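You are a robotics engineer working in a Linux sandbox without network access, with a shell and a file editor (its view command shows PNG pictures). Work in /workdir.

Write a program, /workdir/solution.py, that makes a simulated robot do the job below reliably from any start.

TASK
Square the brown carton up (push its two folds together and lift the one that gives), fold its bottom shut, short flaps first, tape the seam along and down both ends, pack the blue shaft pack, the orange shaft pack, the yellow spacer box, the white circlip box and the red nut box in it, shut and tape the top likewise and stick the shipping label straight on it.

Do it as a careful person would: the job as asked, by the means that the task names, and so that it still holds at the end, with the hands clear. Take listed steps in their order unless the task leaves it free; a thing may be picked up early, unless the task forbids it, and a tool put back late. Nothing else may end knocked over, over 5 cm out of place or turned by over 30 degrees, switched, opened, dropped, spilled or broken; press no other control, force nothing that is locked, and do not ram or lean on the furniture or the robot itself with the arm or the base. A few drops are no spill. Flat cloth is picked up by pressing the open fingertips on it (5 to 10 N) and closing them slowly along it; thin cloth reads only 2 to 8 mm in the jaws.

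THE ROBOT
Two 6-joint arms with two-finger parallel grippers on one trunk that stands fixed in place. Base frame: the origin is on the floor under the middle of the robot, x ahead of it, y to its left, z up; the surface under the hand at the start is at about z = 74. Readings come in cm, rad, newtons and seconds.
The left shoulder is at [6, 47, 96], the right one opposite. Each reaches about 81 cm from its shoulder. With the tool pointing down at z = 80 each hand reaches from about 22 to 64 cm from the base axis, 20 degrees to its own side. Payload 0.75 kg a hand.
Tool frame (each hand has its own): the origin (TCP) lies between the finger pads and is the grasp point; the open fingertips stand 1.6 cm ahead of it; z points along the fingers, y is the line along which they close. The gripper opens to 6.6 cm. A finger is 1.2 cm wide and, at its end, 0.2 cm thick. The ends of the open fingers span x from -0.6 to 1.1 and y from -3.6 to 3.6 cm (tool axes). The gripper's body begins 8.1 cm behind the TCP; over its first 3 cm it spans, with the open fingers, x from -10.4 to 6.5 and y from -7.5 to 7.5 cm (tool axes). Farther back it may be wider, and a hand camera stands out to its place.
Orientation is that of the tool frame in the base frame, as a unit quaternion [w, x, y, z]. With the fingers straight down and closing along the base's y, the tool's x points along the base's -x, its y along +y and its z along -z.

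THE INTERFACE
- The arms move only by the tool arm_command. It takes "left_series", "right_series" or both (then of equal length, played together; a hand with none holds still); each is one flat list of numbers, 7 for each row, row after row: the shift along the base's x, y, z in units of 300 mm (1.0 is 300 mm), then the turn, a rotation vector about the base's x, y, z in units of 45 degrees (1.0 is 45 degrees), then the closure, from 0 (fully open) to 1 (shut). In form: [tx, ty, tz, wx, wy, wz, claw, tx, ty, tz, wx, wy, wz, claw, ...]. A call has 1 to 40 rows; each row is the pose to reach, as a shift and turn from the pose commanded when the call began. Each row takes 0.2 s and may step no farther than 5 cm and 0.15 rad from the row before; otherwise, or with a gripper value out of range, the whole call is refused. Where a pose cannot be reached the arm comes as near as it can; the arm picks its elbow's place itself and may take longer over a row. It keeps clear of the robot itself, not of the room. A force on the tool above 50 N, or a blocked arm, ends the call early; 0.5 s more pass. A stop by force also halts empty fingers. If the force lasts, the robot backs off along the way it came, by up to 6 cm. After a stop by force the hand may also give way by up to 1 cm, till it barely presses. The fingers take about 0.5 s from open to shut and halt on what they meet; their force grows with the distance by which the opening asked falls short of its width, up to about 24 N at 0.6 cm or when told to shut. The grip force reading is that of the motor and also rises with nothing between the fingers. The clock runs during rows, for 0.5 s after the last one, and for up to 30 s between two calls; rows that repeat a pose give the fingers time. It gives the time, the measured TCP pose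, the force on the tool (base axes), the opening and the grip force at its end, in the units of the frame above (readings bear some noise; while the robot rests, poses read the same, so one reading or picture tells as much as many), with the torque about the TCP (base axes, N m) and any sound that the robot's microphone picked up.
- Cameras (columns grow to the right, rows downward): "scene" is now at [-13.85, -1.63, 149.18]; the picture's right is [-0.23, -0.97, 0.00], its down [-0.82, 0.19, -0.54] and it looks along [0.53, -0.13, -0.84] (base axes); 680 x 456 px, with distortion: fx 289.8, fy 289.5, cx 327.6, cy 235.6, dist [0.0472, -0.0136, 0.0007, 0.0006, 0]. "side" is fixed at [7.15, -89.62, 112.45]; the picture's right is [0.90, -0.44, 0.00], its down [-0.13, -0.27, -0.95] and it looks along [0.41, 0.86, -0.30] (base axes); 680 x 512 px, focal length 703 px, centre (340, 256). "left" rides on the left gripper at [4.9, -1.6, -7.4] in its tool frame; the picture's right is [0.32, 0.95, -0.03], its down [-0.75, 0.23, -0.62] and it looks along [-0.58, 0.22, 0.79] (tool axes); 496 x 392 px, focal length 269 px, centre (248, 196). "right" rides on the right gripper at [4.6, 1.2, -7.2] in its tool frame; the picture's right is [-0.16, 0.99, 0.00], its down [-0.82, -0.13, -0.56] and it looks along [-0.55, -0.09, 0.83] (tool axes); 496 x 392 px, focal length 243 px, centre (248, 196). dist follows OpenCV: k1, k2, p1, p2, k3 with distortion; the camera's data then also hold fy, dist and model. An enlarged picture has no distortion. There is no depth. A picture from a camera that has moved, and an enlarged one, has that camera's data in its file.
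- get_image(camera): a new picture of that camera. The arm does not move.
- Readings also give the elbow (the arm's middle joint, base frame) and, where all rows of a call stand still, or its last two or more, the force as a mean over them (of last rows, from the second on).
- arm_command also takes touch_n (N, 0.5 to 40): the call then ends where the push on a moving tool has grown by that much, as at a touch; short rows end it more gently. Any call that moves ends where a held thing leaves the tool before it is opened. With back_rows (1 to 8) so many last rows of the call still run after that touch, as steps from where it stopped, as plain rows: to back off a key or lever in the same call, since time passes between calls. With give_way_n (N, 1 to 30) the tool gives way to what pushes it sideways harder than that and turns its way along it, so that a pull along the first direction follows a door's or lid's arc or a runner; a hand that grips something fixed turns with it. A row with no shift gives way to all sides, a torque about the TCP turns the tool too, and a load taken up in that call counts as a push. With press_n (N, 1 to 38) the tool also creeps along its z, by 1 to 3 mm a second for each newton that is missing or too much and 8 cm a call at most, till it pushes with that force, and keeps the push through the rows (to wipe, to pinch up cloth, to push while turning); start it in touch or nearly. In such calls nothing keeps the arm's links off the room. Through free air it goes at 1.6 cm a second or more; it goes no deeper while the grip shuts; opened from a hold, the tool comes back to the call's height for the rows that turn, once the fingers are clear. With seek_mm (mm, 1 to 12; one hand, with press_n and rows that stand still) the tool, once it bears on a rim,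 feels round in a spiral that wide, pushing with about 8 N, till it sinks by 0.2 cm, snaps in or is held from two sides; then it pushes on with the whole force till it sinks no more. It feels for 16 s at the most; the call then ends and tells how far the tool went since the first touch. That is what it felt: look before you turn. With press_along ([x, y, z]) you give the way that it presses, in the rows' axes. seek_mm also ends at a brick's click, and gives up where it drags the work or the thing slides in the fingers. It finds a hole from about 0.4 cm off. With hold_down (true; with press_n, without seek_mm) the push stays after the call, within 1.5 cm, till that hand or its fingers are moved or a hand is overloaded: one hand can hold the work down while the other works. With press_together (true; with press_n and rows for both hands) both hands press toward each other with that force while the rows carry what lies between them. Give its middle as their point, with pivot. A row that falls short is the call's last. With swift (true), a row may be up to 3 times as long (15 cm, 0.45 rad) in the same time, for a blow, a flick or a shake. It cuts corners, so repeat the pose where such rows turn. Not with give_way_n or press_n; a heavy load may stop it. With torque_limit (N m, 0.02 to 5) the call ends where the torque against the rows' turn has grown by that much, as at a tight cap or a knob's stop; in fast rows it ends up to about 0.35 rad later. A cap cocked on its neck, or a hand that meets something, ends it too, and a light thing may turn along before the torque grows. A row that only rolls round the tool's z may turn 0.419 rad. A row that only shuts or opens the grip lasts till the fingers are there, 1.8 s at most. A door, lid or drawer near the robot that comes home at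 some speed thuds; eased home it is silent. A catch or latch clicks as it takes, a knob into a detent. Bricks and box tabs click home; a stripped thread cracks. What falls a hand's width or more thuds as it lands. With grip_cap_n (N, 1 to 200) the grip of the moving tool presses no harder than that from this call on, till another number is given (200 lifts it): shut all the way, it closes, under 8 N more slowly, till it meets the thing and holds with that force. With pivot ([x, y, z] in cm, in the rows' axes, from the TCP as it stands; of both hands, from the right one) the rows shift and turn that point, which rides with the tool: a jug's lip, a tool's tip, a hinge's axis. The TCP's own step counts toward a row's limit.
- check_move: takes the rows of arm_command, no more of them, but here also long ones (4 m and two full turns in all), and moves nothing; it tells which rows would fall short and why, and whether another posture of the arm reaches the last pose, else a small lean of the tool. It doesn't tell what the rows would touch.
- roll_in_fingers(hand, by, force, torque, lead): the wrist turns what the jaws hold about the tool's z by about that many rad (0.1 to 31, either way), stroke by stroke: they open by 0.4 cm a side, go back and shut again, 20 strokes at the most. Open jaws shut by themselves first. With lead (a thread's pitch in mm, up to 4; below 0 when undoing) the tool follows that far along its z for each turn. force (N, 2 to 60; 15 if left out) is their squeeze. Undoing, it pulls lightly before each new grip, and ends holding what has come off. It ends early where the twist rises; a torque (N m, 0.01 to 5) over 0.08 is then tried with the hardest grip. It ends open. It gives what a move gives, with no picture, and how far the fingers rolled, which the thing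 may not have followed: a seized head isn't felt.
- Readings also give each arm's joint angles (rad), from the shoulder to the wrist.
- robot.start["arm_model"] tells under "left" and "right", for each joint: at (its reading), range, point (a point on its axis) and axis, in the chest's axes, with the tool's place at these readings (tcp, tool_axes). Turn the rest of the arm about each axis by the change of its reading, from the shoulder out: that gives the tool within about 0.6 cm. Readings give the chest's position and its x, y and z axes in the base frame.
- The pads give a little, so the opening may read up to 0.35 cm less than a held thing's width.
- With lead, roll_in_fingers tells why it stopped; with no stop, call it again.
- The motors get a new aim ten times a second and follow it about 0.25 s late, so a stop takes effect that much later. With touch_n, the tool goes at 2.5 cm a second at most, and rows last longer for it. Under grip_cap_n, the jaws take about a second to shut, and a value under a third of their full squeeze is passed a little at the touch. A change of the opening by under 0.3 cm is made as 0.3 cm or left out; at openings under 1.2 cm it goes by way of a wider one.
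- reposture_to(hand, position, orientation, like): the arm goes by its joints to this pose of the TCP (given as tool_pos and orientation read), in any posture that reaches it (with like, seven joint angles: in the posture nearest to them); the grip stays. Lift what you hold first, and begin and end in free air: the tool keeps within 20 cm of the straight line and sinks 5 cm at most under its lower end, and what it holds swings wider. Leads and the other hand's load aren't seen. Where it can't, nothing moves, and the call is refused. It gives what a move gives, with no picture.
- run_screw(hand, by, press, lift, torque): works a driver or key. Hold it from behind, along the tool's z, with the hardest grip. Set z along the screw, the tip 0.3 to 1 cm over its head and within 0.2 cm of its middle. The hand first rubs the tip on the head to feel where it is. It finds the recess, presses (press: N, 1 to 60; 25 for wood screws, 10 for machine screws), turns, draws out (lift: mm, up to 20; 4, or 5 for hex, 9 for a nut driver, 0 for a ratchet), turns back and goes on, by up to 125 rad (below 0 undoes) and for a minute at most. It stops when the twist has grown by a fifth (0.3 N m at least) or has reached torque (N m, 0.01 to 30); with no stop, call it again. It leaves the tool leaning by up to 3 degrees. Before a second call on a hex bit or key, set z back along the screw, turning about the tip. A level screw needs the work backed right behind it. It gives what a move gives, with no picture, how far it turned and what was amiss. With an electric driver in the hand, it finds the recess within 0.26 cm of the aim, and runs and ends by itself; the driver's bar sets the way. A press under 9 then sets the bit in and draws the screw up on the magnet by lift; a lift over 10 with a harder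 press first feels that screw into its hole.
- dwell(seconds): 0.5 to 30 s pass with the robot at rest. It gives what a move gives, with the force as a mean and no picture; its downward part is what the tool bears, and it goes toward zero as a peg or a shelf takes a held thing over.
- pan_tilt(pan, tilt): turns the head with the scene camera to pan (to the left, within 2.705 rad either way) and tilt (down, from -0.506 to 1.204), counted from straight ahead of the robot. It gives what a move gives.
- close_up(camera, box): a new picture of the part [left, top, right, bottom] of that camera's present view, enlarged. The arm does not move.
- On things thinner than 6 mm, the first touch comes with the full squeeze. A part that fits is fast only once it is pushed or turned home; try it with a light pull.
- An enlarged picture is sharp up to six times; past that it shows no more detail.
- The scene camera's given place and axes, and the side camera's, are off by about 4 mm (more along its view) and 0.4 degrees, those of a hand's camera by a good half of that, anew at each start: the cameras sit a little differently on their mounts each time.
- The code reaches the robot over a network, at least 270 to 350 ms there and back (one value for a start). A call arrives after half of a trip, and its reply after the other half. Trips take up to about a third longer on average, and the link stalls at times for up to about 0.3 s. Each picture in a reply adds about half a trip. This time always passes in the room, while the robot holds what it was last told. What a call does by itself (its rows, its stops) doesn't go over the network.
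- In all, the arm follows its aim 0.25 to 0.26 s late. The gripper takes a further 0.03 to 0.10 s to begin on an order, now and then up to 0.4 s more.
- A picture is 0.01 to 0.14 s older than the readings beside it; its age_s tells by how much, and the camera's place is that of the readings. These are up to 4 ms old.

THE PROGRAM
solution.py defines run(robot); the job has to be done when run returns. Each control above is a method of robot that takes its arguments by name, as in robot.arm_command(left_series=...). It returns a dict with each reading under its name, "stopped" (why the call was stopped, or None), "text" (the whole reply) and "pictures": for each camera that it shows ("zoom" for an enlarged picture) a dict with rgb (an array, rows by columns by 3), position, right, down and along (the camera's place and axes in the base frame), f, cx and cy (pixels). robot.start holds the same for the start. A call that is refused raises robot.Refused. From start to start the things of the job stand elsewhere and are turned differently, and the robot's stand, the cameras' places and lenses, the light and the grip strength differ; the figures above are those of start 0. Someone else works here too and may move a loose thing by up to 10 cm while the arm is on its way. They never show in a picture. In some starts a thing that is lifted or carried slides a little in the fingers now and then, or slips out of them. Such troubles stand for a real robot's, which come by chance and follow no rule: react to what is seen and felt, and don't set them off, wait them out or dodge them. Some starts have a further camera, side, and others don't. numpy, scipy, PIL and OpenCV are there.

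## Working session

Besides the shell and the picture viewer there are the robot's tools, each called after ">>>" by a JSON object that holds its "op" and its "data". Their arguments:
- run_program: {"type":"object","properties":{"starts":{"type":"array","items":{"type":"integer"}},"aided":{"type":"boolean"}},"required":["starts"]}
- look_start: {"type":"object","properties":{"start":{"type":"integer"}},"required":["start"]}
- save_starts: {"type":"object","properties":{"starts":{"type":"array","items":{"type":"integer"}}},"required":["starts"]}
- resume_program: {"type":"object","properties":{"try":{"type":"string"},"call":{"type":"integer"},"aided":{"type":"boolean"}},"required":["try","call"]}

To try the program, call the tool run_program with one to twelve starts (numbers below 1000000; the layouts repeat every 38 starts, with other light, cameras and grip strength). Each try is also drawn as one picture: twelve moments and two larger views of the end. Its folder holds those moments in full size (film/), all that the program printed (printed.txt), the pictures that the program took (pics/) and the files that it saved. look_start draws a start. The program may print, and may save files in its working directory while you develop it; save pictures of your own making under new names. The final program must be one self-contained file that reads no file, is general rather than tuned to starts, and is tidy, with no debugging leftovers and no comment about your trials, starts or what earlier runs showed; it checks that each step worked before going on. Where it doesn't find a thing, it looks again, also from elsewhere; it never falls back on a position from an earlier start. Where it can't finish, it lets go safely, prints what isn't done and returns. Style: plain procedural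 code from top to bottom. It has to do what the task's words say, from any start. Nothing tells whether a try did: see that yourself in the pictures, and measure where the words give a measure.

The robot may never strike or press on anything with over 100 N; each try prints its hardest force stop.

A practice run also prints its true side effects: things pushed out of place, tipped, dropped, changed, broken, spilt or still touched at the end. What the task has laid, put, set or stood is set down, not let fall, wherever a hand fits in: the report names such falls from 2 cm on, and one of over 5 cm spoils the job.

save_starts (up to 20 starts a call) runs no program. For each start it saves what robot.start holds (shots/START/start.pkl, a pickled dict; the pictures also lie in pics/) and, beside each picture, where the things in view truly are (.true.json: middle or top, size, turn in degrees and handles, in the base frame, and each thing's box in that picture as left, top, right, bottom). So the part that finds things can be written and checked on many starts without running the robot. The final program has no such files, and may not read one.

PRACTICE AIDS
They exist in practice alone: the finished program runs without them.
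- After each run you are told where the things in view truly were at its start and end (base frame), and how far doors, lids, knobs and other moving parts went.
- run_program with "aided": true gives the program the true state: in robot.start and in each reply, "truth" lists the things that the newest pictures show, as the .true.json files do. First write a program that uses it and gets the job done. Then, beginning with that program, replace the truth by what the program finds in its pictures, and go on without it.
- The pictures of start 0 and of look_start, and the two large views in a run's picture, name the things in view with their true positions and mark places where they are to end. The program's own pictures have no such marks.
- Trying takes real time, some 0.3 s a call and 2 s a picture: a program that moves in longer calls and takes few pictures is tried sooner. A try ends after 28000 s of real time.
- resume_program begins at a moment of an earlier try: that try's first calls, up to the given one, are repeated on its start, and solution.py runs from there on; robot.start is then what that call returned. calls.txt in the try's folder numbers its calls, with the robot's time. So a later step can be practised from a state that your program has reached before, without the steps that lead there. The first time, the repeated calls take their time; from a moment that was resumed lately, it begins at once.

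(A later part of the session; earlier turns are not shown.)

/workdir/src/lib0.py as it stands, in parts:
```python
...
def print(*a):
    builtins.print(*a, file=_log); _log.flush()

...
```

```bash
cd /workdir && cat prog/g_carry.py prog/dev.py prog/n_run.py; sed -n 1,110p prog/f_square.py
```

```text
# ------------------------------------------------------------------ carrying the carton

def standing_frame(x, y, yaw):
    """Middle and axes of the standing carton: on its open flaps or, once it is turned over, on its bottom."""
    return np.array([x, y, world["table"] + MAT + (HINGE_HEIGHTS[0] + FLAP if world["lower flaps"] == OPEN else CARTON_HALF[2])]), turn(Z, yaw)


def note_standing(place):
    things[CARTON] = (*standing_frame(*place), CARTON_HALF)
    solids[CARTON] = carton_blocks(*standing_frame(*place), world["upper flaps"], world["lower flaps"])


@contextlib.contextmanager
def carton_imagined(blocks):
    """For planning ahead, takes the carton to be these blocks."""
    present, solids[CARTON] = solids[CARTON], blocks
    yield
    solids[CARTON] = present


def see_standing(*likely_flaps, spread=12.0, least=0.57):
    """Looks at the standing carton; gives its middle, u and w, and notes the angles of its upper flaps."""
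    middle, axes, _ = things[CARTON]
    numbers = fit_carton(lambda n: carton_blocks(*standing_frame(*n[:3]), np.minimum(n[4:], 92), world["lower flaps"], n[3]),
                         [np.array([*middle[:2], yaw_of(axes[:, 0]), 90, *flaps]) for flaps in likely_flaps or [world["upper flaps"]]],
                         [2, 2, 8, 3 if world["lower flaps"] == OPEN else 0.5] + [spread] * 4, least)
    things[CARTON] = middle, axes, _ = (*standing_frame(*numbers[:3]), CARTON_HALF)
    world["upper flaps"] = np.minimum(numbers[4:], 90)
    return middle, axes[:, 0], axes[:, 1]


def see_shut():
    return see_standing(SHUT, spread=0.01, least=0.67)


def come_to_carton(plan, see=see_standing):
    """Takes hands to the start of the routes that plan() gives as {hand: poses}; anew if the carton was moved meanwhile."""
    for _ in range(4):
        routes, (middle, axes, half) = plan(), things[CARTON]
        for hand in routes:
            travel(hand, routes[hand])
        if axes[2, 2] > 0.5:
            see()
        else:
            see_lying(middle - HALF_LENGTH * axes[:, 0], axes[:, 0], [90])
        if shift_between(things[CARTON], (middle, axes, half)) < 0.8:
            return routes
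    raise Trouble("the carton does not keep still")


def along(routes, first, last, **how):
    """Moves the hands along a stretch of {hand: poses}."""
    move(**how, **{hand: poses[first:last] for hand, poses in routes.items()})


def on_short_flap(hand, middle, axes, pitch, splay, back=0.0, opening=0.0):
    """The pose in which a hand pinches the upper short flap on its side, clear of the far flap."""
    flap = turn(Y, -SIDE[hand] * splay)
    fingers = flap @ turn(X, -pitch) @ tool(-Z, x=-Y)
    tip = [-SIDE[hand] * END, np.interp(pitch, [0, 25, 37, 49], [0, 3, 1.8, 0]), HINGE_HEIGHTS[1]] + 4.9 * flap[:, 2]
    return middle + axes @ (tip + back * fingers[:, 2] / fingers[2, 2]), axes @ fingers, opening


def carrying_route(hand, goal, lift, pitch, splay):
    """Poses that come at a short flap, lift the carton, stand it at the goal and leave it."""
    middle, axes, _ = things[CARTON]
    start, tilt = np.array([*middle[:2], yaw_of(axes[:, 0])]), 90 * (axes[2, 2] < 0.5)
    frames = [(middle + lift * Z, axes)]
    for t in np.linspace(0.1, 1, 10):
        place, level = standing_frame(*(start + t * (goal - start)))
        c, s = cos_sin(tilt * (1 - t))
        frames.append((place + (lift + CARTON_HALF[1] * s + (HINGE_HEIGHTS[0] + FLAP) * (c - 1)) * Z, level @ turn(X, tilt * (1 - t))))
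    return ([on_short_flap(hand, middle, axes, pitch, splay, back, 5.8) for back in (4.6, 0)]
            + [on_short_flap(hand, *frame, pitch, splay) for frame in frames + [standing_frame(*goal)]]
            + [on_short_flap(hand, *standing_frame(*goal), angle, splay, back, 4.5) for angle, back in ((pitch, 0), (min(pitch, -10), 5.5))])


def carry_by_flaps(goal):
    """Takes the lying or standing carton by its short flaps and stands it at the goal (x, y, yaw)."""
    lift, bearing = (0.5, 7) if world["packed"] else (1.5, 0)
    best_pitch = 25 if things[CARTON][1][2, 2] < 0.5 else -5
    grips = sorted(itertools.product(range(-29, 50, 6), (10, 16, 4)), key=lambda grip: abs(grip[0] - best_pitch) + 3 * abs(grip[1] - 10))

    def route_of(hand):
        return carrying_route(hand, goal, lift, *roomiest(hand, grips, lambda *grip: carrying_route(hand, goal, lift, *grip), AT_WORK))

    routes = come_to_carton(lambda: {hand: route_of(hand) for hand in HANDS})
    along(routes, 1, 2)
    set_jaws(0, HANDS)
    show("pinch")  # dev
    if min(reading(hand, "width") for hand in HANDS) < 0.12:
        along({hand: poses[1::-1] for hand, poses in routes.items()}, 0, None)
        raise Trouble("a flap is not in the jaws")
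    along(routes, 2, 3, step=0.4, push=dict.fromkeys(HANDS, bearing * Z))
    along(routes, 3, -3, step=1.5, swing=5)
    show("carried"); look("scene"); angles()  # dev
    along(routes, -3, -2, step=0.4, push=dict.fromkeys(HANDS, 0 * Z))
    along(routes, -2, -1, hold=2)
    along(routes, -1, None)
    note_standing(goal)
    see_standing()


# ---- dev only
import pickle, base64, json, builtins, time, traceback, zlib
np.set_printoptions(precision=2, suppress=True, linewidth=220)
DEV = {'n': 0, 'truth': {}, 'clock': 0}
_log = open('log.txt', 'w'); _jl = open('joints.txt', 'w')
def _f(a):
    if isinstance(a, (float, np.floating)): return f'{a:.2f}'
    if isinstance(a, dict): return '{' + ' '.join(f'{k}:{_f(v)}' for k, v in a.items()) + '}'
    if isinstance(a, (list, tuple)): return '(' + ' '.join(_f(v) for v in a) + ')'
    return str(a)
def note(*a): builtins.print(DEV['n'], *map(_f, a), file=_log, flush=True)
def dev_reply(control, r):
    DEV['n'] += 1; DEV['clock'] = r.get('clock', DEV['clock'])
    link['sounds'] = link.get('sounds', '') + ' '.join(re.findall(r'heard.*', r['text']))
    for t in r.get('truth') or []: DEV['truth'][t['name']] = dict(t, n=DEV['n'])
    if control not in ('get_image', 'close_up', 'pan_tilt'):
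        extra = [l[:170] for l in r['text'].split('\n') if l and not l.startswith(('clock', 'left_', 'right_', 'chest', 'head', 'left joints', 'right joints', 'stops so far'))]
        if extra: note('!', extra)
def dev_moved(hand, row, stop, options):
    builtins.print(json.dumps([DEV['n'], hand, list(row), list(joints_now(hand)), list(reading(hand, 'wrist_force')), bool(stop), bool(arms[hand]['exact']), bool(arms[hand]['holds'])]), file=_jl, flush=True)
    if np.abs(joints_now(hand) - row[6:12]).max() > 0.3 and not stop: note('OFF POSTURE', hand, joints_now(hand), row[6:12])
def dev_unreachable(hand, cut):
    o = postures_for(hand, cut[0], cut[1]); m = joint_margin(o); k = m.max(1).argmin()
    note('UNREACHABLE', hand, 'now', arms[hand]['joints'], 'worst', k, len(o), cut[0][k], o[k, 0], o[k, 1], 'first', o[0, 0], 'last', o[-1, 0])
def dev_state(): return dict(arms=arms, world=world, solids=solids, things=things, DEV=DEV, link={k: v for k, v in link.items() if k != 'robot'})
def ckpt(name=''):
    pickle.dump(dev_state(), open(f"state_{DEV['n']}.pkl", 'wb')); note('CKPT', name, 't', DEV['clock'], 'cpu', time.process_time())
def dev_resume(robot):
    s = pickle.loads(zlib.decompress(base64.b64decode(STATE)))
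    for k, v in s.items(): globals()[k].update(v)
    link['robot'] = robot
    for h in HANDS:
        if 'weight' not in arms[h]: let_go_of_load(h)
        if 'aim' not in arms[h]: arms[h]['aim'] = arms[h]['joints'] - joint_lag(h, arms[h]['joints'], arms[h]['way'])
        arms[h]['strength'] = 126.0 if arms[h].get('strength', 117) == 117 else arms[h]['strength']
    world.setdefault('packed', {}); world.setdefault('corner angle', 2.0)
    if 'mat' not in world: note_table(np.array([42.1, -8.5, world['table']]), turn(Z, -94.6))
    globals()['wake_up'] = lambda robot: None
    if not things:
        old = dict(solids); solids.clear()
        for n, b in old.items():
            if n != 'feeder': note_place(n, b)
def dev_view(tag, view, **more):
    v = dict(view); v['rgb'] = cv2.imencode('.png', view['rgb'])[1]
    pickle.dump(dict(tag=tag, view={k: x for k, x in v.items() if k == 'rgb' or np.size(x) < 50}, **dev_state(), **more), open(f"view_{DEV['n']:04d}_{tag}.pkl", 'wb'))
def show(tag='', hands=HANDS):
    for h in hands:
        p, R = pose_now(h); pc, Rc, _ = pose_sent(h)
        note(tag, h[0], 'p', p, 'dp', p - pc, 'dR', np.degrees(vector_of(R @ Rc.T)).round(1), 'F', reading(h, 'wrist_force'), 'w', reading(h, 'width'))
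def angles(tag=''):
    T = DEV['truth']; c = T.get('brown carton')
    if c: note(tag, 'carton', c['centre'], c['yaw'], c['tilt'], '' if c['n'] == DEV['n'] else '(old)', {k[13:].replace(' flap', '').replace('bottom', 'B').replace('top', 'T').replace(' ', ''): str(t['now']) for k, t in sorted(T.items()) if 'now' in t and t['n'] == DEV['n'] and min(abs(t['now']), abs(t['now'] - 90)) > 1.5})
def dev_main(robot, job):
    try:
        if STATE: dev_resume(robot)
        for t in robot.start.get('truth') or []: DEV['truth'][t['name']] = dict(t, n=DEV['n'])
        job(robot)
    except Exception as e:
        note('CRASH', type(e).__name__, str(e)[:250], [f'{f.name}:{f.lineno}' for f in traceback.extract_tb(e.__traceback__)][1:])
        if 'Rb' in str(type(robot)): raise
    ckpt('end')
def dev_spotted(name, view, fit):
    t = DEV['truth'].get(name.replace('white ship', 'ship')); m, ax, half = things[name]; e = ''
    if t and t['n'] == DEV['n']:
        c = np.array(t['centre']) + (8 * heading(t['yaw']) + 0.3 * Z if name == CARTON else 0); d = m - c
        e = ('err', d - DEV.get('gauge', 0), round((yaw_of(ax[:, 0]) - t['yaw'] + 45) % 90 - 45, 1))
        if name == CARTON and world['table felt'] and 'gauge' not in DEV: DEV['gauge'] = d
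    if world['table felt']: note('spotted', name, view['camera'], fit[0], fit[1], m, round(yaw_of(ax[:, 0]), 1), *e)
def dev_gun(tag):
    look_closely(corners_of(*things[CARTON]), 25); g = DEV['truth'].get(GUN); snd = (link['sounds'].count('rip'), 'snap' * link['sounds'].count('snap'))
    M, B, _ = things[CARTON]; p, R = pose_now('right'); pc, Rc, _ = pose_sent('right'); w = arms['right']['working point']; c = DEV['truth'][CARTON]
    c = np.array(c['centre']) + DEV['gauge'] + 8.2 * heading(c['yaw'] + 90); r = ''
    if g and g['n'] == DEV['n']:
        C = np.array(g['centre']); d = unit(np.array(g['handles'][0]) - C); m, ax = carried_frame('right')
        z = unit(ax[:, 2] - d * (ax[:, 2] @ d)); a = -turn(z, -10.4) @ d; r = (C + 14.5 * a - 5.15 * np.cross(z, a) + DEV['gauge'] - M) @ B
    note(tag, 'true', r, 'model', (p + R @ w - M) @ B, 'sent', (pc + Rc @ w - M) @ B, 'w', reading('right', 'width'), 'carton', (c - M) @ B, *snd)
def dev_off(name, block):
    t = DEV['truth'].get(name.replace('white ship', 'ship'))
    return ('off', (block[0] - t['centre'] - DEV['gauge']) @ block[1]) if t and t['n'] == DEV['n'] else ''
def dev_inside(hand):
    dev_view('inside', look(hand)); M, B, _ = things[CARTON]
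    note('inside', [(n.split()[0], (t['centre'] + DEV['gauge'] - M) @ B, t['yaw'], t.get('tilt')) for n in PACKS + BOXES + ('shipping label',) for t in [DEV['truth'].get(n)] if t and t['n'] == DEV['n'] and length(t['centre'] - M) < 16])
def dev_steps(steps): return steps[len(steps) - DEV.get('left', len(steps)):]
def dev_trouble(e):
    note('TROUBLE', str(e)[:250], [f'{f.name}:{f.lineno}' for f in traceback.extract_tb(e.__traceback__)][1:]); ckpt('trouble')
    DEV['troubles'] = DEV.get('troubles', 0) + 1
    if 'Rb' in str(type(link['robot'])) or DEV['troubles'] > DEV.get('allow', 7): raise e
    dev_view('trouble', look_closely(np.array([45, 0, 78]), 32))
def dev_label(tag):
    p = pose_now('left')[0] if tag != 'stuck' else things[CARTON][0]
    dev_view('label', look_closely(p, 14)); t = DEV['truth'].get('shipping label'); M, B, _ = things[CARTON]
    if t and t['n'] == DEV['n']: note('label', tag, (t['centre'] + DEV['gauge'] - M) @ B, t['yaw'], t['tilt'], t['foot_top_z'] - M[2], 'carton', yaw_of(B[:, 0]))
# ------------------------------------------------------------------ the job

def back_away(hand):
    """Draws a hand back from what it is near, as far as that goes on a straight line."""
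    with contextlib.suppress(Trouble):
        for _ in range(4):
            if clearance(hand, arms[hand]["joints"][None], arms[hand]["opening"])[0] < 2.5:
                withdraw(hand, 5)


def free_hand(hand):
    """Puts back what a hand still holds, lets go of the rest and parks the arm."""
    name = arms[hand]["holds"]
    if name and gripped(hand, name) and carried_frame(hand)[0][2] > things[name][0][2] + 1:
        back_away(hand)
        put_down(hand, things[name])
    else:
        if name:
            note_place(name, lying_under(name, carried_frame(hand)))
        release(hand, min(float(reading(hand, "width")) + 2.5, FULL_OPENING))
    back_away(hand)
    park(hand)


def free_hands():
    """Brings both hands clear after a step has gone wrong."""
    for action in [lambda: exert(left=0 * Z, right=0 * Z)] + [functools.partial(free_hand, hand) for hand in HANDS[::-1] * 2]:
        try:
            action()
        except Trouble as trouble:
            note("RECOVERY", str(trouble))  # dev
            print(f"While clearing the hands: {trouble}.")


def run(robot):
    wake_up(robot)
    steps = [("finding the things", survey),
             ("making room", make_room),
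             ("squaring the carton up", square_up),
             ("standing it on its top", lambda: carry_by_flaps(world["packing place"])),
             ("laying the tape gun ready", lambda: slide_gun([GUN_SLANT])),
             ("bringing the carton to the taping place", lambda: carry_by_flaps(world["taping place"])),
             ("shutting and taping its bottom", seal),
             ("bringing it to the packing place", lambda: carry_by_ends(world["packing place"])),
             ("turning it over", lambda: carry_by_ends(world["packing place"], 1)),
             ("spreading its flaps", splay_flaps),
             *[(f"packing the {name}", functools.partial(pack, name)) for name in PACKS + BOXES],
             ("bringing it back to the taping place", lambda: carry_by_flaps(world["taping place"])),
             ("shutting and taping its top", seal),
             ("putting the tape gun back", put_gun_back),
             ("sticking the label on", stick_label)]
    failures = 0
    steps = dev_steps(steps)  # dev
    while steps and failures < 5:
        try:
            steps[0][1]()
            steps, failures = steps[1:], 0
            DEV["left"] = len(steps); ckpt(steps[0][0] if steps else "DONE")  # dev
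        except Trouble as trouble:
            dev_trouble(trouble)  # dev
            print(f"Trouble in {steps[0][0]}: {trouble}.")
            failures += 1
            free_hands()
    if steps:
        print("Not done: " + ", ".join(title for title, _ in steps) + ".")
# ------------------------------------------------------------------ squaring the carton

END, FLANK = HALF_LENGTH + BOARD / 2, HALF_WIDTH + BOARD / 2   # from the carton's middle to its walls
CARTON_HALF = np.array([HALF_LENGTH + BOARD, HALF_WIDTH + BOARD, HINGE_HEIGHTS[0] + BOARD / 2])
AT_WORK = (CARTON, *HANDS)                                     # what hands that work on the carton may come near
PAST_UPRIGHT = 101.0                                           # from this corner angle on, a push from above leans the carton over
ROOMY_FOLD = np.array([41.0, 8.0, 0.0])                        # with its left fold here, the flat carton suits both arms


def fit_carton(blocks, guesses, spread, least=0.57):
    """Fits blocks(numbers) to a new picture of the carton, and searches for it if need be. The numbers begin with x, y and yaw."""
    def shape(numbers):
        return as_parts(blocks(numbers))

    def fitted(border, groups):
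        view = look_closely(np.vstack([part for group in groups for part in shape(group[0])]), border)
        fit = max((best_fit(view, "brown", hidden_part(view), shape, group, spread, 0.35) for group in groups), key=lambda fit: fit[1] * fit[2])
        dev_view("carton", view, parts=shape(fit[0]), guesses=guesses); note("carton fit", *fit); angles()  # dev
        return fit[0], fit[1] * (fit[2] > 0.3)

    numbers, agreement = fitted(5, [[guess] for guess in guesses])
    if agreement < 0.7:
        steps = (0, 3.5, -3.5, 7, -7, 10.5, -10.5)
        shifts = np.pad(list(itertools.product(steps, steps, (0, 15, -15))), ((0, 0), (0, len(spread) - 3)))
        numbers, agreement = fitted(5, [[fitted(15, [guess + shifts for guess in guesses])[0]], [numbers]])
    if agreement < least:
        raise Trouble("the carton is not as expected")
    solids[CARTON] = blocks(numbers)
    return numbers


def lying_frame(x, y, yaw, corner_angle, tilt=0.0):
    """Middle and axes of the carton while it lies on a long wall with its left fold at x, y."""
    axes = turn(Z, yaw) @ turn(Y, -tilt) @ turn(X, 90)
    return [x, y, world["table"] + MAT + BOARD] + axes @ (HALF_LENGTH * X + HALF_WIDTH * heading(corner_angle)), axes


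def see_lying(fold, u, likely_angles, tilts=(0,)):
    """Gives the lying carton's left fold, its u and the angle at that fold."""
    x, y, yaw, angle, _ = fit_carton(lambda n: carton_blocks(*lying_frame(*n), OPEN, OPEN, n[3]),
                                     [np.array([*fold[:2], yaw_of(u), angle, tilt]) for tilt in tilts for angle in likely_angles],
                                     [2, 2, 8, 15, 0.3 + max(tilts)])
    things[CARTON], world["corner angle"] = (*lying_frame(x, y, yaw, angle), CARTON_HALF), angle
    return np.array([x, y, fold[2]]), heading(yaw), angle


def behind_left_fold(fold, u, up, slant, swivel):
    """The pose in which the left fingertips stand on the mat as a stop for the left fold."""
    toward = turn(Z, swivel) @ u
    return fold - 0.7 * u + (up - 0.5) * Z, tool(lean(toward, slant), x=-Z), 0


def leaving_left_fold(fold, u):
    return [behind_left_fold(fold - way * u, u, up, PAST_UPRIGHT - 44, 0) for way, up in ((2, 1.3), (3.5, 3), (6, 9))]


def right_fold(fold, u, angle):
    c, s = cos_sin(angle)
    return fold + 2 * (HALF_LENGTH + HALF_WIDTH * c) * u + 2 * HALF_WIDTH * s * Z


def against_right_fold(fold, u, angle, up, slant):
    """The pose in which both right fingertips push on the right fold."""
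    rise = cos_sin(angle)[1]
    return right_fold(fold, u, angle) + (0.1 + 0.5 * rise) * u + (up - 0.5 * rise) * Z, tool(lean(-u, slant), x=u), 3.3


def astride_right_fold(fold, u, angle, up=0.0, swivel=50.0):
    """The pose with one right fingertip on the upper wall and the other behind the right wall."""
    fingers = turn(Z, -swivel) @ turn(u, -18) @ tool(lean(-u, 33), x=u)
    behind = right_fold(fold, u, angle) + np.interp(angle, [78, 90, 135], [0.4, 0.7, 2.4]) * u + (up - 1.5) * Z
    return behind + FULL_OPENING / 2 * fingers[:, 1], fingers, FULL_OPENING


def raising_routes(fold, u, angle, slide, left_slant, swivel, right_slant):
    """{hand: poses} that open the carton to just past upright. Meanwhile it slides to the right, so that the left hand has room to lean back."""
    routes = {hand: [] for hand in HANDS}
    for t in np.linspace(0, 1, 14):
        rising, share = angle + t * (PAST_UPRIGHT - angle), min(1.5 * t, 1)
        place, up = fold + share * slide * u, np.interp(t, [0, 0.15, 1], [0, 0.7, 1.3])
        routes["left"].append(behind_left_fold(place - 0.4 * t * u, u, up, max(left_slant, rising - 44), (1 - share) * swivel))
        routes["right"].append(against_right_fold(place, u, rising, -0.15, right_slant) if rising < 54 else
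                               astride_right_fold(place, u, rising, np.interp(rising, [80, 95], [0.7, 0]), np.interp(rising, [58, 78], [0, 50])))
    return routes


def squaring_plan(fold, u, angle):
    """The least room that the hands will have, and (slide, left slant, left swivel, right slant)."""
    turns = sorted(itertools.product((20, 16, 25, 30, 36), (0, 20, -20, 40)), key=lambda pair: abs(pair[0] - 20) + abs(pair[1]) / 2)
    ignore = (*AT_WORK, "table")
    left_room, turned = most_room("left", [(max(slant, angle - 44), swivel) for slant, swivel in turns], lambda *turned: [
        behind_left_fold(fold + way * u, u, up, *turned) for way, up in ((-2, 6), (-1, 0), (1, 0))], ignore)
    right_room, (slant,) = most_room("right", [(33,), (29,), (38,), (25,)], lambda slant: [
        against_right_fold(fold + 1.5 * u, u, angle, up, slant) for up in (6, 0)], ignore)
    swept = np.array([fold + way * u + up * Z + side * np.cross(Z, u) for side in range(-13, 14, 2)
                      for way, up in [(-out, out) for out in range(12)] + [(way, 0) for way in range(16, 29, 2)]])
    rooms = {}
    for slide in range(0, 13, 2):
        routes, place = raising_routes(fold, u, angle, slide, *turned, slant), fold + slide * u
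        routes["left"] += leaving_left_fold(place, u)
        routes["right"] += [astride_right_fold(place, u, *row) for row in ((135,), (84, 5))]
        rooms[slide] = min(gap_to(swept + slide * u, all_but(CARTON)).min(), *(room_along(hand, routes[hand][3:], ignore) for hand in HANDS))
        if rooms[slide] > 1.5:
            break
    slide = max(rooms, key=rooms.get)
    note("roomiest", left_room, turned, right_room, slant, rooms[slide], slide)  # dev
    return min(left_room, right_room, rooms[slide]), (slide, *turned, slant)


def dragging_route(hand, places, slant, way, side, roll):
```

```bash
cd /workdir && for s in 6 11 12 16; do echo == $s; awk '/CKPT shutting and taping its bottom/{f=1} f{print} /TROUBLE the long/{if(f)exit}' runs/105_start$s/log.txt | grep -v 'OFF POST' | tail -14 | cut -c1-220; done; echo == 0; awk '/CKPT shutting and taping its bottom/{f=1} f{print} /astride/{if(f)exit}' runs/105_start0/log.txt | tail -12 | cut -c1-220
```

```text
== 6
263  carton (30.60 -21.80 87.30) -53.00 90  {backB:41.7 frontB:41.2 leftB:94.0 rightB:94.4}
264 closed l p [34.62 -8.01 92.95] dp [-0.27 -0.33 -0.27] dR [ 0.1 -0.6 -0.4] F [  6.5 -12.7  23.1] w 2.24
264 closed r p [ 40.15 -25.13  93.09] dp [-0.2   0.78 -0.13] dR [0.6 0.4 0.6] F [-6.4  6.4 22.4] w 2.38
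265 carton fit [ 37.39 -16.76 -53.07  89.39  70.23  90.2   52.07  90.  ] 0.84 0.65
265  carton (30.80 -21.80 87.30) -54.00 90  {backB:72.5 frontB:71.4 leftB:93.2 rightB:93.4}
266 closed l p [35.06 -7.5  92.97] dp [ 0.3   0.11 -0.24] dR [ 0.4 -0.3  0.3] F [ 9.2 -6.1 21.6] w 2.27
266 closed r p [ 39.67 -25.21  93.19] dp [-0.35  0.69 -0.03] dR [0.7 0.1 1.1] F [-11.4   4.5  22. ] w 2.51
267 carton fit [ 37.39 -16.83 -54.19  90.61  66.35  90.19  51.74  90.  ] 0.88 0.67
267  carton (30.90 -21.90 87.30) -55.00 90  {backB:71.3 backwall:87.7 frontB:68.9 frontT:-2.2 leftB:94.8 leftwall:92.3 rightB:94.1}
268 closed l p [35.37 -7.44 92.98] dp [ 0.43  0.2  -0.24] dR [ 0.  -0.   0.7] F [ 9.8 -8.4 19.2] w 2.35
268 closed r p [ 39.42 -25.16  93.24] dp [-0.42  0.87  0.02] dR [0.6 0.4 1.1] F [-14.7   5.2  23.1] w 2.73
269 carton fit [ 37.4  -16.84 -54.28  90.55  62.63  89.97  51.51  90.  ] 0.88 0.67
269  carton (30.90 -21.90 87.30) -55.00 90  {backB:69.9 backwall:87.7 frontB:66.3 frontT:-2.3 leftB:94.8 leftwall:92.3 rightB:94.0}
269 TROUBLE the long flaps do not come over the short ones (seal:1980 fold_shut:1632 draw_long_flaps_over:1592)
== 11
328 closed l p [34.35 -8.01 93.  ] dp [-0.53 -0.06 -0.02] dR [-0.5  0.8 -0.2] F [  7.6 -17.1  10.5] w 2.07
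328 closed r p [ 40.18 -25.44  93.11] dp [-0.2   0.73  0.09] dR [ 0.9 -0.2  0.7] F [ 3.3  8.7 16. ] w 2.35
329 carton fit [ 37.53 -16.91 -52.08  89.37  68.01  90.05  39.47  90.  ] 0.85 0.66
329  carton (30.70 -21.70 87.30) -52.00 90  {backB:74.1 frontB:70.4 leftB:93.5 rightB:93.4}
330 ! (stopped in row 19 (left hand): the held thing left the tool; the commanded pose is now the measured one)
331 closed l p [34.92 -7.76 93.03] dp [0.18 0.05 0.01] dR [ 0.1 -0.3  0.3] F [ 12.1 -15.   10.6] w 2.18
331 closed r p [ 39.96 -25.2   93.2 ] dp [-0.36  0.81  0.18] dR [ 1.2 -0.1  1.2] F [ 1.3  6.  16.5] w 2.51
332 carton fit [ 37.79 -16.7  -51.86  89.35  65.14  90.02  40.69  90.  ] 0.86 0.67
332  carton (31.00 -21.50 87.30) -52.00 90  {backB:72.7 frontB:67.3 leftB:93.3 rightB:93.0}
333 closed l p [35.62 -7.37 93.03] dp [0.66 0.24 0.01] dR [ 0.4 -0.6  0.5] F [ 8.4 -3.7 23.8] w 2.29
333 closed r p [ 40.22 -24.98  93.15] dp [-0.39  0.8   0.13] dR [0.9 0.2 1. ] F [-21.3   3.6  26.7] w 2.57
334 carton fit [ 38.   -16.53 -50.6   88.61  63.17  90.03  46.23  90.  ] 0.83 0.65
334  carton (31.50 -21.20 87.30) -52.00 90  {backB:71.6 frontB:65.9 frontT:-4.9 leftB:93.6 rightB:93.4}
334 TROUBLE the long flaps do not come over the short ones (seal:1980 fold_shut:1632 draw_long_flaps_over:1592)
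== 12
257 closed l p [34.49 -8.06 93.38] dp [-0.25 -0.1  -0.15] dR [-0.2  0.9  0. ] F [  5.6 -15.    9.6] w 2.06
257 closed r p [ 39.82 -25.89  93.48] dp [-0.2   0.36 -0.05] dR [ 1.3 -0.5  0.5] F [12.3  5.4 15.5] w 2.1
258 carton fit [ 37.24 -17.16 -53.47  88.36  73.24  90.15  34.05  90.  ] 0.77 0.61
258  carton (30.90 -21.70 87.70) -53.00 90  {backB:73.2 frontB:72.8 leftB:93.7 rightB:93.2}
259 ! (stopped in row 19 (left hand): the held thing left the tool; the commanded pose is now the measured one)
260 closed l p [35.08 -7.61 93.38] dp [ 0.41  0.39 -0.15] dR [-0.9  1.1  1.1] F [ 10.2 -14.1   8.9] w 2.1
260 closed r p [ 39.44 -25.85  93.5 ] dp [-0.36  0.48 -0.03] dR [0.4 0.3 0.7] F [-15.5   5.1  14. ] w 2.38
261 carton fit [ 37.26 -17.03 -53.36  88.97  70.1   90.34  33.69  90.  ] 0.81 0.64
261  carton (31.10 -21.60 87.70) -53.00 90  {backB:70.5 frontB:69.0 frontT:-1.6 leftB:93.1 rightB:93.5}
262 closed l p [35.46 -7.44 93.4 ] dp [ 0.79  0.43 -0.13] dR [ 0.3 -0.5  0.9] F [ 6.8  0.9 24.3] w 2.24
262 closed r p [ 39.47 -25.74  93.57] dp [-0.38  0.45  0.04] dR [0.3 0.4 0.6] F [-20.4   1.2  25.8] w 2.48
263 carton fit [ 37.21 -16.98 -53.62  88.39  64.9   90.08  32.66  90.  ] 0.84 0.66
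263  carton (31.30 -21.50 87.70) -54.00 90  {backB:69.5 frontB:67.6 frontT:-3.2 leftB:93.4 rightB:93.6}
263 TROUBLE the long flaps do not come over the short ones (seal:1980 fold_shut:1632 draw_long_flaps_over:1592)
== 16
246  carton (29.30 -21.90 87.00) -54.00 90  {backB:41.9 frontB:43.0 leftB:93.8 rightB:94.2}
247 closed l p [33.29 -8.12 92.94] dp [-0.2  -0.24 -0.03] dR [-0.1 -0.3 -0.3] F [ 2.9 -5.2 26.2] w 2.26
247 closed r p [ 38.74 -25.6   92.84] dp [-0.15  0.53 -0.12] dR [0.1 0.3 0.5] F [-11.5   4.2  22.9] w 2.26
248 carton fit [ 35.91 -16.95 -53.61  89.54  70.67  90.36  38.44  90.  ] 0.83 0.60
248  carton (29.70 -22.00 87.00) -54.00 90  {backB:72.2 frontB:73.0 leftB:93.4 rightB:94.0}
249 closed l p [33.53 -7.68 92.94] dp [ 0.17  0.1  -0.03] dR [-0.1 -0.4  0.2] F [ 6.9 -5.7 22.4] w 2.26
249 closed r p [ 38.23 -25.73  92.99] dp [-0.23  0.39  0.02] dR [0.2 0.1 0.7] F [-13.1   2.2  25.9] w 2.47
250 carton fit [ 35.91 -17.05 -54.48  90.16  66.55  91.24  39.09  90.  ] 0.90 0.63
250  carton (29.80 -22.10 87.00) -55.00 90  {backB:71.2 backwall:88.1 frontB:70.1 frontT:-2.3 leftB:93.4 leftwall:91.9 rightB:94.1}
251 closed l p [33.79 -7.74 92.99] dp [0.28 0.1  0.03] dR [-0.2 -0.3  0.5] F [ 5.3 -2.2 23.3] w 2.35
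251 closed r p [ 37.93 -25.67  93.06] dp [-0.39  0.6   0.1 ] dR [0.4 0.1 0.9] F [-15.2   2.4  25. ] w 2.58
252 carton fit [ 35.83 -17.11 -54.75  90.52  65.25  91.15  36.6   90.  ] 0.85 0.60
252  carton (29.70 -22.20 87.00) -56.00 90  {backB:70.1 backwall:87.7 frontB:68.7 frontT:-2.4 leftB:94.6 leftwall:92.3 rightB:94.4}
252 TROUBLE the long flaps do not come over the short ones (seal:1980 fold_shut:1632 draw_long_flaps_over:1592)
== 0
260  carton (28.80 -21.20 87.20) -52.00 90  {leftB:55.8 rightB:57.9}
263 rolled l p [33.46 -7.64 94.7 ] dp [ 0.21  0.19 -0.03] dR [-1.4  2.1  1.6] F [ 1.  12.3 21.5] w 6.28
263 rolled r p [ 36.63 -24.57  94.67] dp [-0.14  0.36 -0.05] dR [ 1.2 -1.7  1.8] F [-8.8 -1.9 19.9] w 6.28
264  carton (28.70 -20.90 87.20) -55.00 90  {backB:41.8 frontB:39.6 leftB:93.7 rightB:94.2}
265 closed l p [32.63 -7.1  92.83] dp [0.26 0.02 0.01] dR [ 0.3 -0.8 -0.1] F [ 7.6 -8.8 23.6] w 2.25
265 closed r p [ 37.68 -24.66  92.97] dp [-0.28  0.65  0.15] dR [0.4 0.1 0.8] F [-16.6   5.7  24.7] w 2.4
266 carton fit [ 35.35 -16.14 -54.31  90.11   1.74  90.46  58.14  90.  ] 0.80 0.52
266  carton (29.10 -21.00 87.20) -55.00 90  {backB:73.0 backwall:87.7 frontB:70.7 leftB:94.4 leftwall:92.3 rightB:94.1 rightwall:92.3}
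266 CKPT  t 605.10 cpu 48.17
269 carton fit [ 35.24 -16.08 -54.51  92.82  38.4   85.72  33.79  90.  ] 0.76 0.54
269  carton (28.90 -21.10 87.20) -55.00 90  {backB:73.1 backwall:87.7 frontB:37.6 leftB:93.9 leftwall:92.3 rightwall:92.3}
272 astride carton (28.90 -21.10 87.20) -55.00 90  {backB:73.1 backwall:87.7 frontB:72.1 leftB:93.6 leftwall:92.3 rightwall:92.3}
```

```bash
cd /workdir && cat tools/vw.py; python3 tools/vw.py 105_start12 2 1 258 && cp v/a.png v/b.png;  RAW=1 python3 tools/vw.py 105_start12 2 1 258; python3 -c "
from PIL import Image
a=Image.open('/workdir/v/a.png');b=Image.open('/workdir/v/b.png');print(a.size)
w=a.size[0]//2
c=Image.new('RGB',(2*w,a.size[1]));c.paste(a.crop((0,0,w,a.size[1])),(0,0));c.paste(b.crop((0,0,w,a.size[1])),(w,0));c.save('/workdir/v/a.png')"; grep -h -A3 ' closed l' runs/{09[5-9],10[0-5]}_*/log.txt | grep -v '^--' | awk '/closed l/{l=$NF} /closed r/{r=$NF} /carton fit/{f=$0; sub(/.*\[/,"",f); split(f,a," "); fit=a[5]" "a[7]} / carton \(/{t=$0; sub(/.*\{/,"",t); gsub(/(left|right)[A-Za-z]*:[-0-9.]*/,"",t); gsub(/backwall:[0-9.]*/,"",t); print l,r,"|",fit,"|",t}' | column -c 200 | head -50
```

```text
# vw.py run cols scale n n n ... : saved views with fitted outline
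import sys; A=sys.argv[1:]
exec(open('/workdir/tools/env.py').read())
ims=[]
for n in A[3:]:
    r,n=(n.split(':') if ':' in n else (A[0],n))
    for f in sorted(glob.glob(f'runs/{r}/view_*{n}*')) if not n.isdigit() else glob.glob(f'runs/{r}/view_{int(n):04d}*')[:1]:
        d=load(f); im=d['view']['rgb'].copy()
        if 'parts' in d and not os.environ.get('RAW'): im=draw(d['view'],d['parts'])
        cv2.putText(im,f.split('start')[1].replace('/view_',' ')[:-4],(3,16),0,0.55,(255,255,0),2); ims.append(im)
mont(ims,int(A[1]),float(A[2]))
(1360, 455)bash: column: command not found
```

View /workdir/v/a.png

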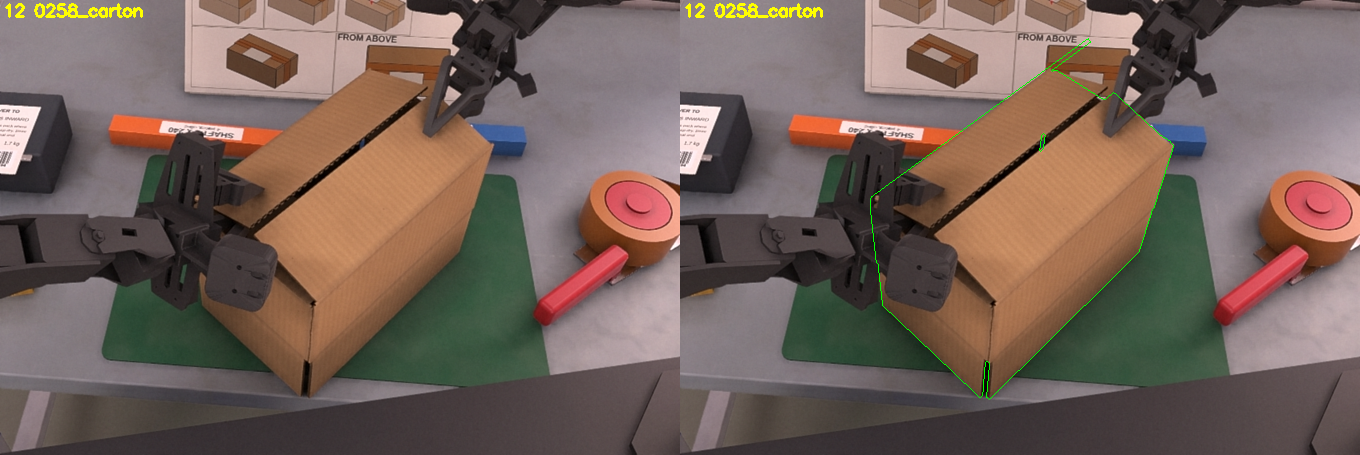

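```bash
cd /workdir && grep -H -A3 ' closed l' runs/{08[5-9],09[0-9],10[0-5]}_*/log.txt | grep -v '^--' | awk '/closed l/{l=$NF; n=$1; sub(/runs\//,"",n); sub(/_start/,"s",n); sub(/\/log.txt/,"",n)} /closed r/{r=$NF} /carton fit/{f=$0; sub(/.*\[/,"",f); split(f,a," "); fit=int(a[5])" "int(a[7])} / carton \(/{t=$0; sub(/.*\{/,"",t); gsub(/ ?(left|right)[A-Za-z]*:[-0-9.]*/,"",t); gsub(/ ?backwall:[0-9.]*/,"",t); gsub(/ack|ront|\.[0-9]/,"",t); print n,l,r,"|",fit,"|",t}' | paste - - | head -60; cat prog/c_outline.py
```

```text
086s0:253 2.73 2.5 | 68 35 | bB:65 fB:68}	086s0:503 2.7 2.55 | 73 64 | bT:66 fT:63}
088s12:261 2.8 2.38 | 71 53 | bB:53 fB:71}	088s23:263 2.44 2.16 | 72 34 | bB:68 fB:71}
088s23:542 2.44 2.11 | 74 64 | bT:72 fT:63}	088s7:235 3.18 2.34 | 69 38 | bB:38 fB:71}
088s7:273 3.36 2.55 | 65 42 | bB:42 fB:66}	089s7:237 3.35 2.62 | 63 42 | bB:42 fB:64}
090s7:236 2.34 2.02 | 72 69 | bB:69 fB:73}	091s12:262 2.13 2.1 | 72 71 | bB:71 fB:72 fT:1}
092s12:262 2.17 2.13 | 72 71 | bB:71 fB:72}	093s12:262 2.13 2.27 | 72 71 | bB:71 fB:72}
094s12:261 2.27 2.1 | 73 71 | bB:70 fB:72}	095s1:227 3.21 3.06 | 60 50 | bB:50 fB:60}
095s1:288 3.15 2.49 | 69 48 | bB:47 fB:71}	095s1:346 2.61 2.34 | 67 45 | bB:45 fB:42}
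095s1:407 2.88 2.43 | 39 92 | bB:47 fB:40}	095s10:325 2.59 2.5 | 71 69 | bB:69 fB:69}
095s10:596 2.12 2.39 | 72 73 | bT:69 fT:73}	095s15:357 2.48 2.06 | 64 71 | bB:70 fB:70}
095s15:461 3.19 3.17 | 59 55 | bB:55 fB:58}	095s19:304 2.36 2.32 | 69 70 | bB:70 fB:71}
095s3:247 2.69 2.52 | 66 65 | bB:64 fB:69}	095s3:298 3.16 3.26 | 59 54 | bB:55 fB:58}
095s3:681 2.35 2.52 | 70 71 | bT:68 fT:70}	095s5:246 2.43 2.46 | 68 70 | bB:70 fB:69}
095s7:236 2.27 2.03 | 72 70 | bB:71 fB:73}	095s7:547 2.06 2.32 | 72 73 | bT:70 fT:73}
096s1:230 2.04 2.34 | 70 74 | bB:73 fB:70}	096s15:351 2.1 2.22 | 30 75 | bB:73 fB:73}
096s15:409 2.33 1.98 | 73 75 | bB:73 fB:73}	096s15:466 2.28 1.99 | 77 76 | bB:74 fB:73}
096s19:285 2.32 2.28 | 71 71 | bB:71 bT:3 fB:72}	096s19:769 2.08 2.44 | 69 73 | bT:68 fT:72}
096s20:263 2.29 2.39 | 65 73 | bB:72 fB:71}	096s23:246 2.29 2.6 | 65 70 | bB:71 fB:67}
096s23:344 1.82 1.74 | 81 60 | }	096s23:467 1.79 2.29 | 81 57 | }
096s23:469 1.82 2.34 | 79 83 | }	096s28:227 2.08 2.36 | 70 73 | bB:73 fB:71}
096s33:258 2.35 2.31 | 77 72 | bB:71 fB:72}	096s36:246 2.12 2.39 | 71 73 | bB:73 fB:72}
096s36:312 2.04 2.02 | 73 73 | bB:75 bT:3 fB:76}	096s36:602 2.31 2.04 | 73 73 | bT:72 fT:73}
096s5:245 2.11 2.35 | 72 72 | bB:73 fB:71}	097s1:259 2.1 1.98 | 71 73 | bB:74 fB:73}
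097s15:217 2.26 2.13 | 75 72 | bB:71 fB:74}	097s15:644 2.28 2.33 | 71 73 | bT:69 fT:72}
097s2:235 2.3 2.36 | 65 73 | bB:72 fB:71}	097s20:243 2.34 2.38 | 65 72 | bB:72 fB:72}
097s20:597 2.07 2.33 | 71 73 | bT:69 fT:73}	097s21:248 2.26 2.41 | 70 74 | bB:72 fB:70 fT:2}
097s21:686 2.09 2.36 | 74 74 | bT:69 fT:74}	097s23:248 2.29 2.57 | 65 71 | bB:71 fB:68}
097s23:612 2.11 2.39 | 67 72 | bT:69 fT:73}	097s26:230 2.3 2.35 | 72 72 | bB:72 fB:72}
097s28:251 2.08 2.32 | 70 73 | bB:73 fB:71}	097s28:570 2.12 2.48 | 71 73 | bT:68 fT:72}
097s33:259 2.37 2.23 | 76 72 | bB:71 bT:3 fB:73}	097s33:579 2.16 2.27 | 77 73 | bT:71 fT:73}
097s5:249 2.24 2.46 | 66 71 | bB:71 fB:69}	097s5:554 2.08 2.43 | 68 73 | bT:67 fT:73}
104s2:602 2.13 1.99 | 75 75 | bT:72 fT:74}	105s0:265 2.25 2.4 | 1 58 | bB:73 fB:70}
105s0:558 2.4 2.0 | 72 70 | bT:73 fT:70}	105s11:328 2.07 2.35 | 68 39 | bB:74 fB:70}
105s11:331 2.18 2.51 | 65 40 | bB:72 fB:67}	105s11:333 2.29 2.57 | 63 46 | bB:71 fB:65 fT:-4}
105s11:362 2.11 2.27 | 71 33 | bB:74 fB:72}	105s11:365 2.13 2.44 | 64 39 | bB:73 fB:67}
105s11:368 2.18 2.53 | 62 41 | bB:72 fB:65}	105s11:411 2.18 2.27 | 71 34 | bB:73 fB:72}
105s11:413 2.29 2.51 | 65 38 | bB:71 fB:68 fT:-1}	105s11:415 2.29 2.53 | 64 42 | bB:71 fB:66 fT:-4}
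105s11:458 2.13 2.13 | 69 38 | bB:74 fB:72}	105s11:461 2.11 2.44 | 66 39 | bB:72 fB:68}
105s11:464 2.16 2.53 | 64 36 | bB:72 fB:66}	105s12:257 2.06 2.1 | 73 34 | bB:73 fB:72}
105s12:260 2.1 2.38 | 70 33 | bB:70 fB:69 fT:-1}	105s12:262 2.24 2.48 | 64 32 | bB:69 fB:67 fT:-3}
105s12:296 2.13 2.27 | 71 35 | bB:74 fB:71}	105s12:298 2.27 2.42 | 70 34 | bB:72 fB:69 fT:-2}
105s12:300 2.31 2.48 | 63 33 | bB:70 fB:67 fT:-4}	105s12:331 2.13 2.1 | 74 24 | bB:73 fB:72}
105s12:335 2.31 2.48 | 69 24 | bB:71 fB:69}	105s12:339 2.27 2.52 | 67 35 | bB:70 fB:68 fT:-2}
105s12:375 2.17 2.27 | 73 25 | bB:73 fB:72}	105s12:379 2.34 2.48 | 68 25 | bB:71 fB:68}
105s12:383 2.34 2.52 | 68 35 | bB:70 fB:67 fT:-3}	105s12:422 2.13 2.13 | 75 26 | bB:74 fB:74}
105s12:426 2.34 2.42 | 69 71 | bB:72 fB:69 fT:-2}	105s13:285 2.03 2.26 | 69 74 | bB:74 fB:72}
105s13:591 2.12 2.52 | 67 73 | bT:67 fT:73}	105s14:215 2.28 2.25 | 70 55 | bB:72 bT:6 fB:72}
105s14:217 2.28 2.44 | 68 54 | bB:71 fB:69}	105s14:219 2.28 2.58 | 62 71 | bB:70 fB:67 fT:-2}
105s14:570 2.0 2.35 | 71 74 | bT:69 fT:74}	105s16:247 2.26 2.26 | 70 38 | bB:72 fB:73}
105s16:249 2.26 2.47 | 66 39 | bB:71 fB:70 fT:-2}	105s16:251 2.35 2.58 | 65 36 | bB:70 fB:68 fT:-2}
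105s16:283 2.06 2.12 | 70 48 | bB:74 fB:74}	105s16:285 2.33 2.28 | 70 48 | bB:72 bT:2 fB:73}
105s16:287 2.28 2.35 | 71 53 | bB:72 fB:71}	105s16:332 2.12 2.53 | 75 73 | bB:73 fB:72}
105s16:416 2.12 2.16 | 72 33 | bB:75 fB:74}	105s16:419 2.14 2.41 | 66 35 | bB:73 fB:70 fT:-3}
105s16:421 2.26 2.48 | 66 37 | bB:72 fB:69 fT:-2}	105s26:232 2.17 2.08 | 72 73 | bB:72 fB:73}
105s26:637 2.08 2.45 | 69 74 | bT:68 fT:73}	105s4:285 2.13 2.05 | 74 72 | bB:72 fB:74}
105s4:654 2.08 2.41 | 71 73 | bT:68 fT:73}	105s6:264 2.24 2.38 | 70 52 | bB:72 fB:71}
105s6:266 2.27 2.51 | 66 51 | bB:71 fB:68 fT:-2}	105s6:268 2.35 2.73 | 62 51 | bB:69 fB:66 fT:-2}
105s6:308 2.05 2.27 | 71 53 | bB:75 fB:72}	105s6:311 2.13 2.46 | 68 50 | bB:73 fB:69}
105s6:313 2.35 2.67 | 64 49 | bB:71 fB:67 fT:-1}	105s6:356 2.05 2.35 | 70 53 | bB:75 fB:72}
105s6:358 2.11 2.54 | 66 53 | bB:74 fB:68}	105s6:361 2.19 2.57 | 62 55 | bB:74 fB:66 fT:-1}
# ------------------------------------------------------------------ outlines in pictures

# Hue range and the ranges of saturation to try, both of log(red / green) and log(green / blue).
COLOURS = {"brown": (25, 80, [(0.17, 1.2), (0.2, 0.68)]), "blue": (190, 260, [(0.25, 2), (0.38, 2)]),
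           "orange": (22, 60, [(0.45, 2), (0.62, 2)]), "yellow": (62, 100, [(0.4, 2), (0.62, 2)]),
           "red": (-25, 27, [(0.3, 2), (0.45, 2)]), "green": (130, 202, [(0.16, 2), (0.24, 2)])}


def colour_logs(view, blur=0.8):
    """Logarithms of the colours, with the camera's colour cast taken out."""
    logs = np.log(cv2.GaussianBlur(view["rgb"].astype(np.float32), (0, 0), blur) + 8)
    if view["camera"] not in world["casts"]:
        pale = logs[(np.ptp(logs, axis=2) < 0.3) & (logs.max(2) < 5.5)]
        pale = pale[pale.mean(1) > np.percentile(pale.mean(1), 95) - 0.8]
        world["casts"][view["camera"]] = np.median(pale - pale.mean(1, keepdims=True), 0)
    return logs - world["casts"][view["camera"]]


def colour_masks(view, colour):
    """Several masks, from generous to strict, of what has this colour."""
    logs = colour_logs(view)
    warm, yellow = logs[..., 0] - logs[..., 1], logs[..., 1] - logs[..., 2]
    hue, saturation, light = (np.degrees(np.arctan2(yellow, warm)) + 60) % 360 - 60, np.hypot(warm, yellow), logs.mean(2)
    if colour == "white":
        brightest = np.percentile(light, 99.7)
        masks = [(saturation < 0.25) & (light > brightest - less) for less in (0.62, 0.5, 0.4, 0.31, 0.23, 0.16, 0.1)]
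    else:
        low, high, ranges = COLOURS[colour]
        masks = [(hue > low) & (hue < high) & (saturation > least) & (saturation < most) for least, most in ranges]
    if colour == "orange" and masks[1].any():   # in bright light it is as pale as the carton, but redder
        masks.append(masks[0] & (logs[..., 0] > np.percentile(logs[masks[1], 0], 70) - 0.12))
    return [cv2.medianBlur(mask.astype(np.uint8), 3) for mask in masks]


def pixels_per_cm(view, point):
    return view["focal"][0] / project(view, np.asarray(point))[1]


def point_at(view, pixel, height):
    """Where the line of sight through a pixel of an undistorted picture comes to this height."""
    place, axes = camera_pose(view)
    ray = axes @ np.append((pixel - view["centre"]) / view["focal"], 1)
    return place + ray * (height - place[2]) / min(ray[2], -1e-3)


def silhouette(view, parts):
    """Mask of a shape that is given as a list of convex parts, each by its corners."""
    mask = np.zeros(view["rgb"].shape[:2], np.uint8)
    for part in parts:
        cv2.fillConvexPoly(mask, cv2.convexHull(np.int32(16 * project(view, part)[0].clip(-9999, 9999))), 1, shift=4)
    return mask


def hidden_part(view, screens=()):
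    """Mask of the picture's rim and of what the robot and the given convex parts may cover."""
    platform = [np.array([[x, y, 83.5] for x in (8, 18) for y in (-62, 62)])] * (view["camera"] == "scene")
    hidden = cv2.dilate(silhouette(view, [*screens, *platform]), np.ones((9, 9), np.uint8))
    cv2.rectangle(hidden, (0, 0), hidden.shape[::-1], 1, 6)
    for hand in HANDS:
        middles, radii = arm_balls(hand, view["joints"][hand][None], view["openings"][hand], loaded=False)
        upper_arm = np.linspace(shoulder(hand), arm_points(hand, view["joints"][hand])[3], 6)
        pixels, depths = project(view, np.vstack([middles[0], upper_arm]))
        for pixel, depth, radius in zip(pixels, depths, 1.15 * np.r_[radii, [5] * 6] + 0.4):
            if depth > 1.3 * radius:
                cv2.circle(hidden, np.int32(pixel).tolist(), int(radius * view["focal"][0] / depth), 1, -1)
    return hidden > 0


def outline_gaps(view, pose, parts, pixels):
    """How many pixels outside a shape's outline each of the pixels lies."""
    gaps = []
    for part in parts:
        corners = project(view, part, pose)[0]
        corners = corners[cv2.convexHull(corners.astype(np.float32), returnPoints=False)[:, 0]]
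        normals = unit((np.roll(corners, -1, 0) - corners) @ [[0, -1], [1, 0]] + 1e-12)
        gaps.append((pixels @ normals.T - (corners * normals).sum(1)).max(1))
    return np.min(gaps, 0)


def edge_pixels(mask, hidden):
    """The visible pixels on a mask's outer edges, and their outward directions."""
    contours = cv2.findContours(mask, cv2.RETR_EXTERNAL, cv2.CHAIN_APPROX_NONE)[0]
    contours = [contour for contour in contours if len(contour) > 20]
    filled = cv2.GaussianBlur(cv2.drawContours(np.zeros(mask.shape, np.float32), contours, -1, 1, -1), (0, 0), 1.5)
    pixels = np.vstack([np.zeros((0, 2), int)] + [contour[:, 0] for contour in contours])
    columns, rows = pixels[~hidden[pixels[:, 1], pixels[:, 0]]].T
    outward = unit(1e-9 - np.stack(np.gradient(filled)[::-1], -1)[rows, columns])
    return np.column_stack([columns, rows]) + outward / 2, outward


def fit_outline(view, edges, hidden, shape, guesses, spread, tolerance=0.17):
    """Fits shape(numbers) to edges, from the best of the guesses on, which hold to about spread.

    Gives the numbers, the share of the shape's visible outline that the edges confirm, and that share of its whole outline.
    """
    pose, middle = camera_pose(view), np.vstack(shape(guesses[0])).mean(0)
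    scale = pixels_per_cm(view, middle)
    pixels, outward = (part[::max(1, int(0.2 * scale))] for part in edges)

    def matching(numbers, reach):
        gaps, beyond = outline_gaps(view, pose, shape(numbers), np.vstack([pixels, pixels + outward])).reshape(2, -1)
        return pixels[(np.abs(gaps) < reach * scale + 1) & (beyond - gaps > 0.8)]

    def misfit(steps, near, reach):
        gaps = outline_gaps(view, pose, shape(guess + steps * spread), near) / (0.3 * reach * scale)
        return np.r_[np.sign(gaps) * np.sqrt(np.log1p(gaps ** 2)), steps]

    guess = np.array(max(guesses, key=lambda numbers: len(matching(numbers, 1.5))), float)
    steps = np.zeros(len(guess))
    for reach in (3.0, 1.0, 0.4):
        steps = least_squares(misfit, steps, args=(matching(guess + steps * spread, reach), reach), max_nfev=12, ftol=1e-3).x
    numbers = guess + steps * spread
    own = silhouette(view, shape(numbers))
    whole, visible = (edge_pixels(own, part)[0] for part in (np.zeros_like(hidden), hidden))
    confirmed = (cKDTree(edges[0]).query(visible)[0] < tolerance * scale + 1).sum()
    return numbers, confirmed / (len(visible) + 1), confirmed / (len(whole) + 1)


def best_fit(view, colour, hidden, shape, guesses, spread, tolerance=0.17):
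    """The best fit of a shape to any of a colour's masks."""
    return max((fit_outline(view, edge_pixels(mask, hidden), hidden, shape, guesses, np.array(spread), tolerance)
                for mask in colour_masks(view, colour)), key=lambda fit: fit[1] * fit[2])
```

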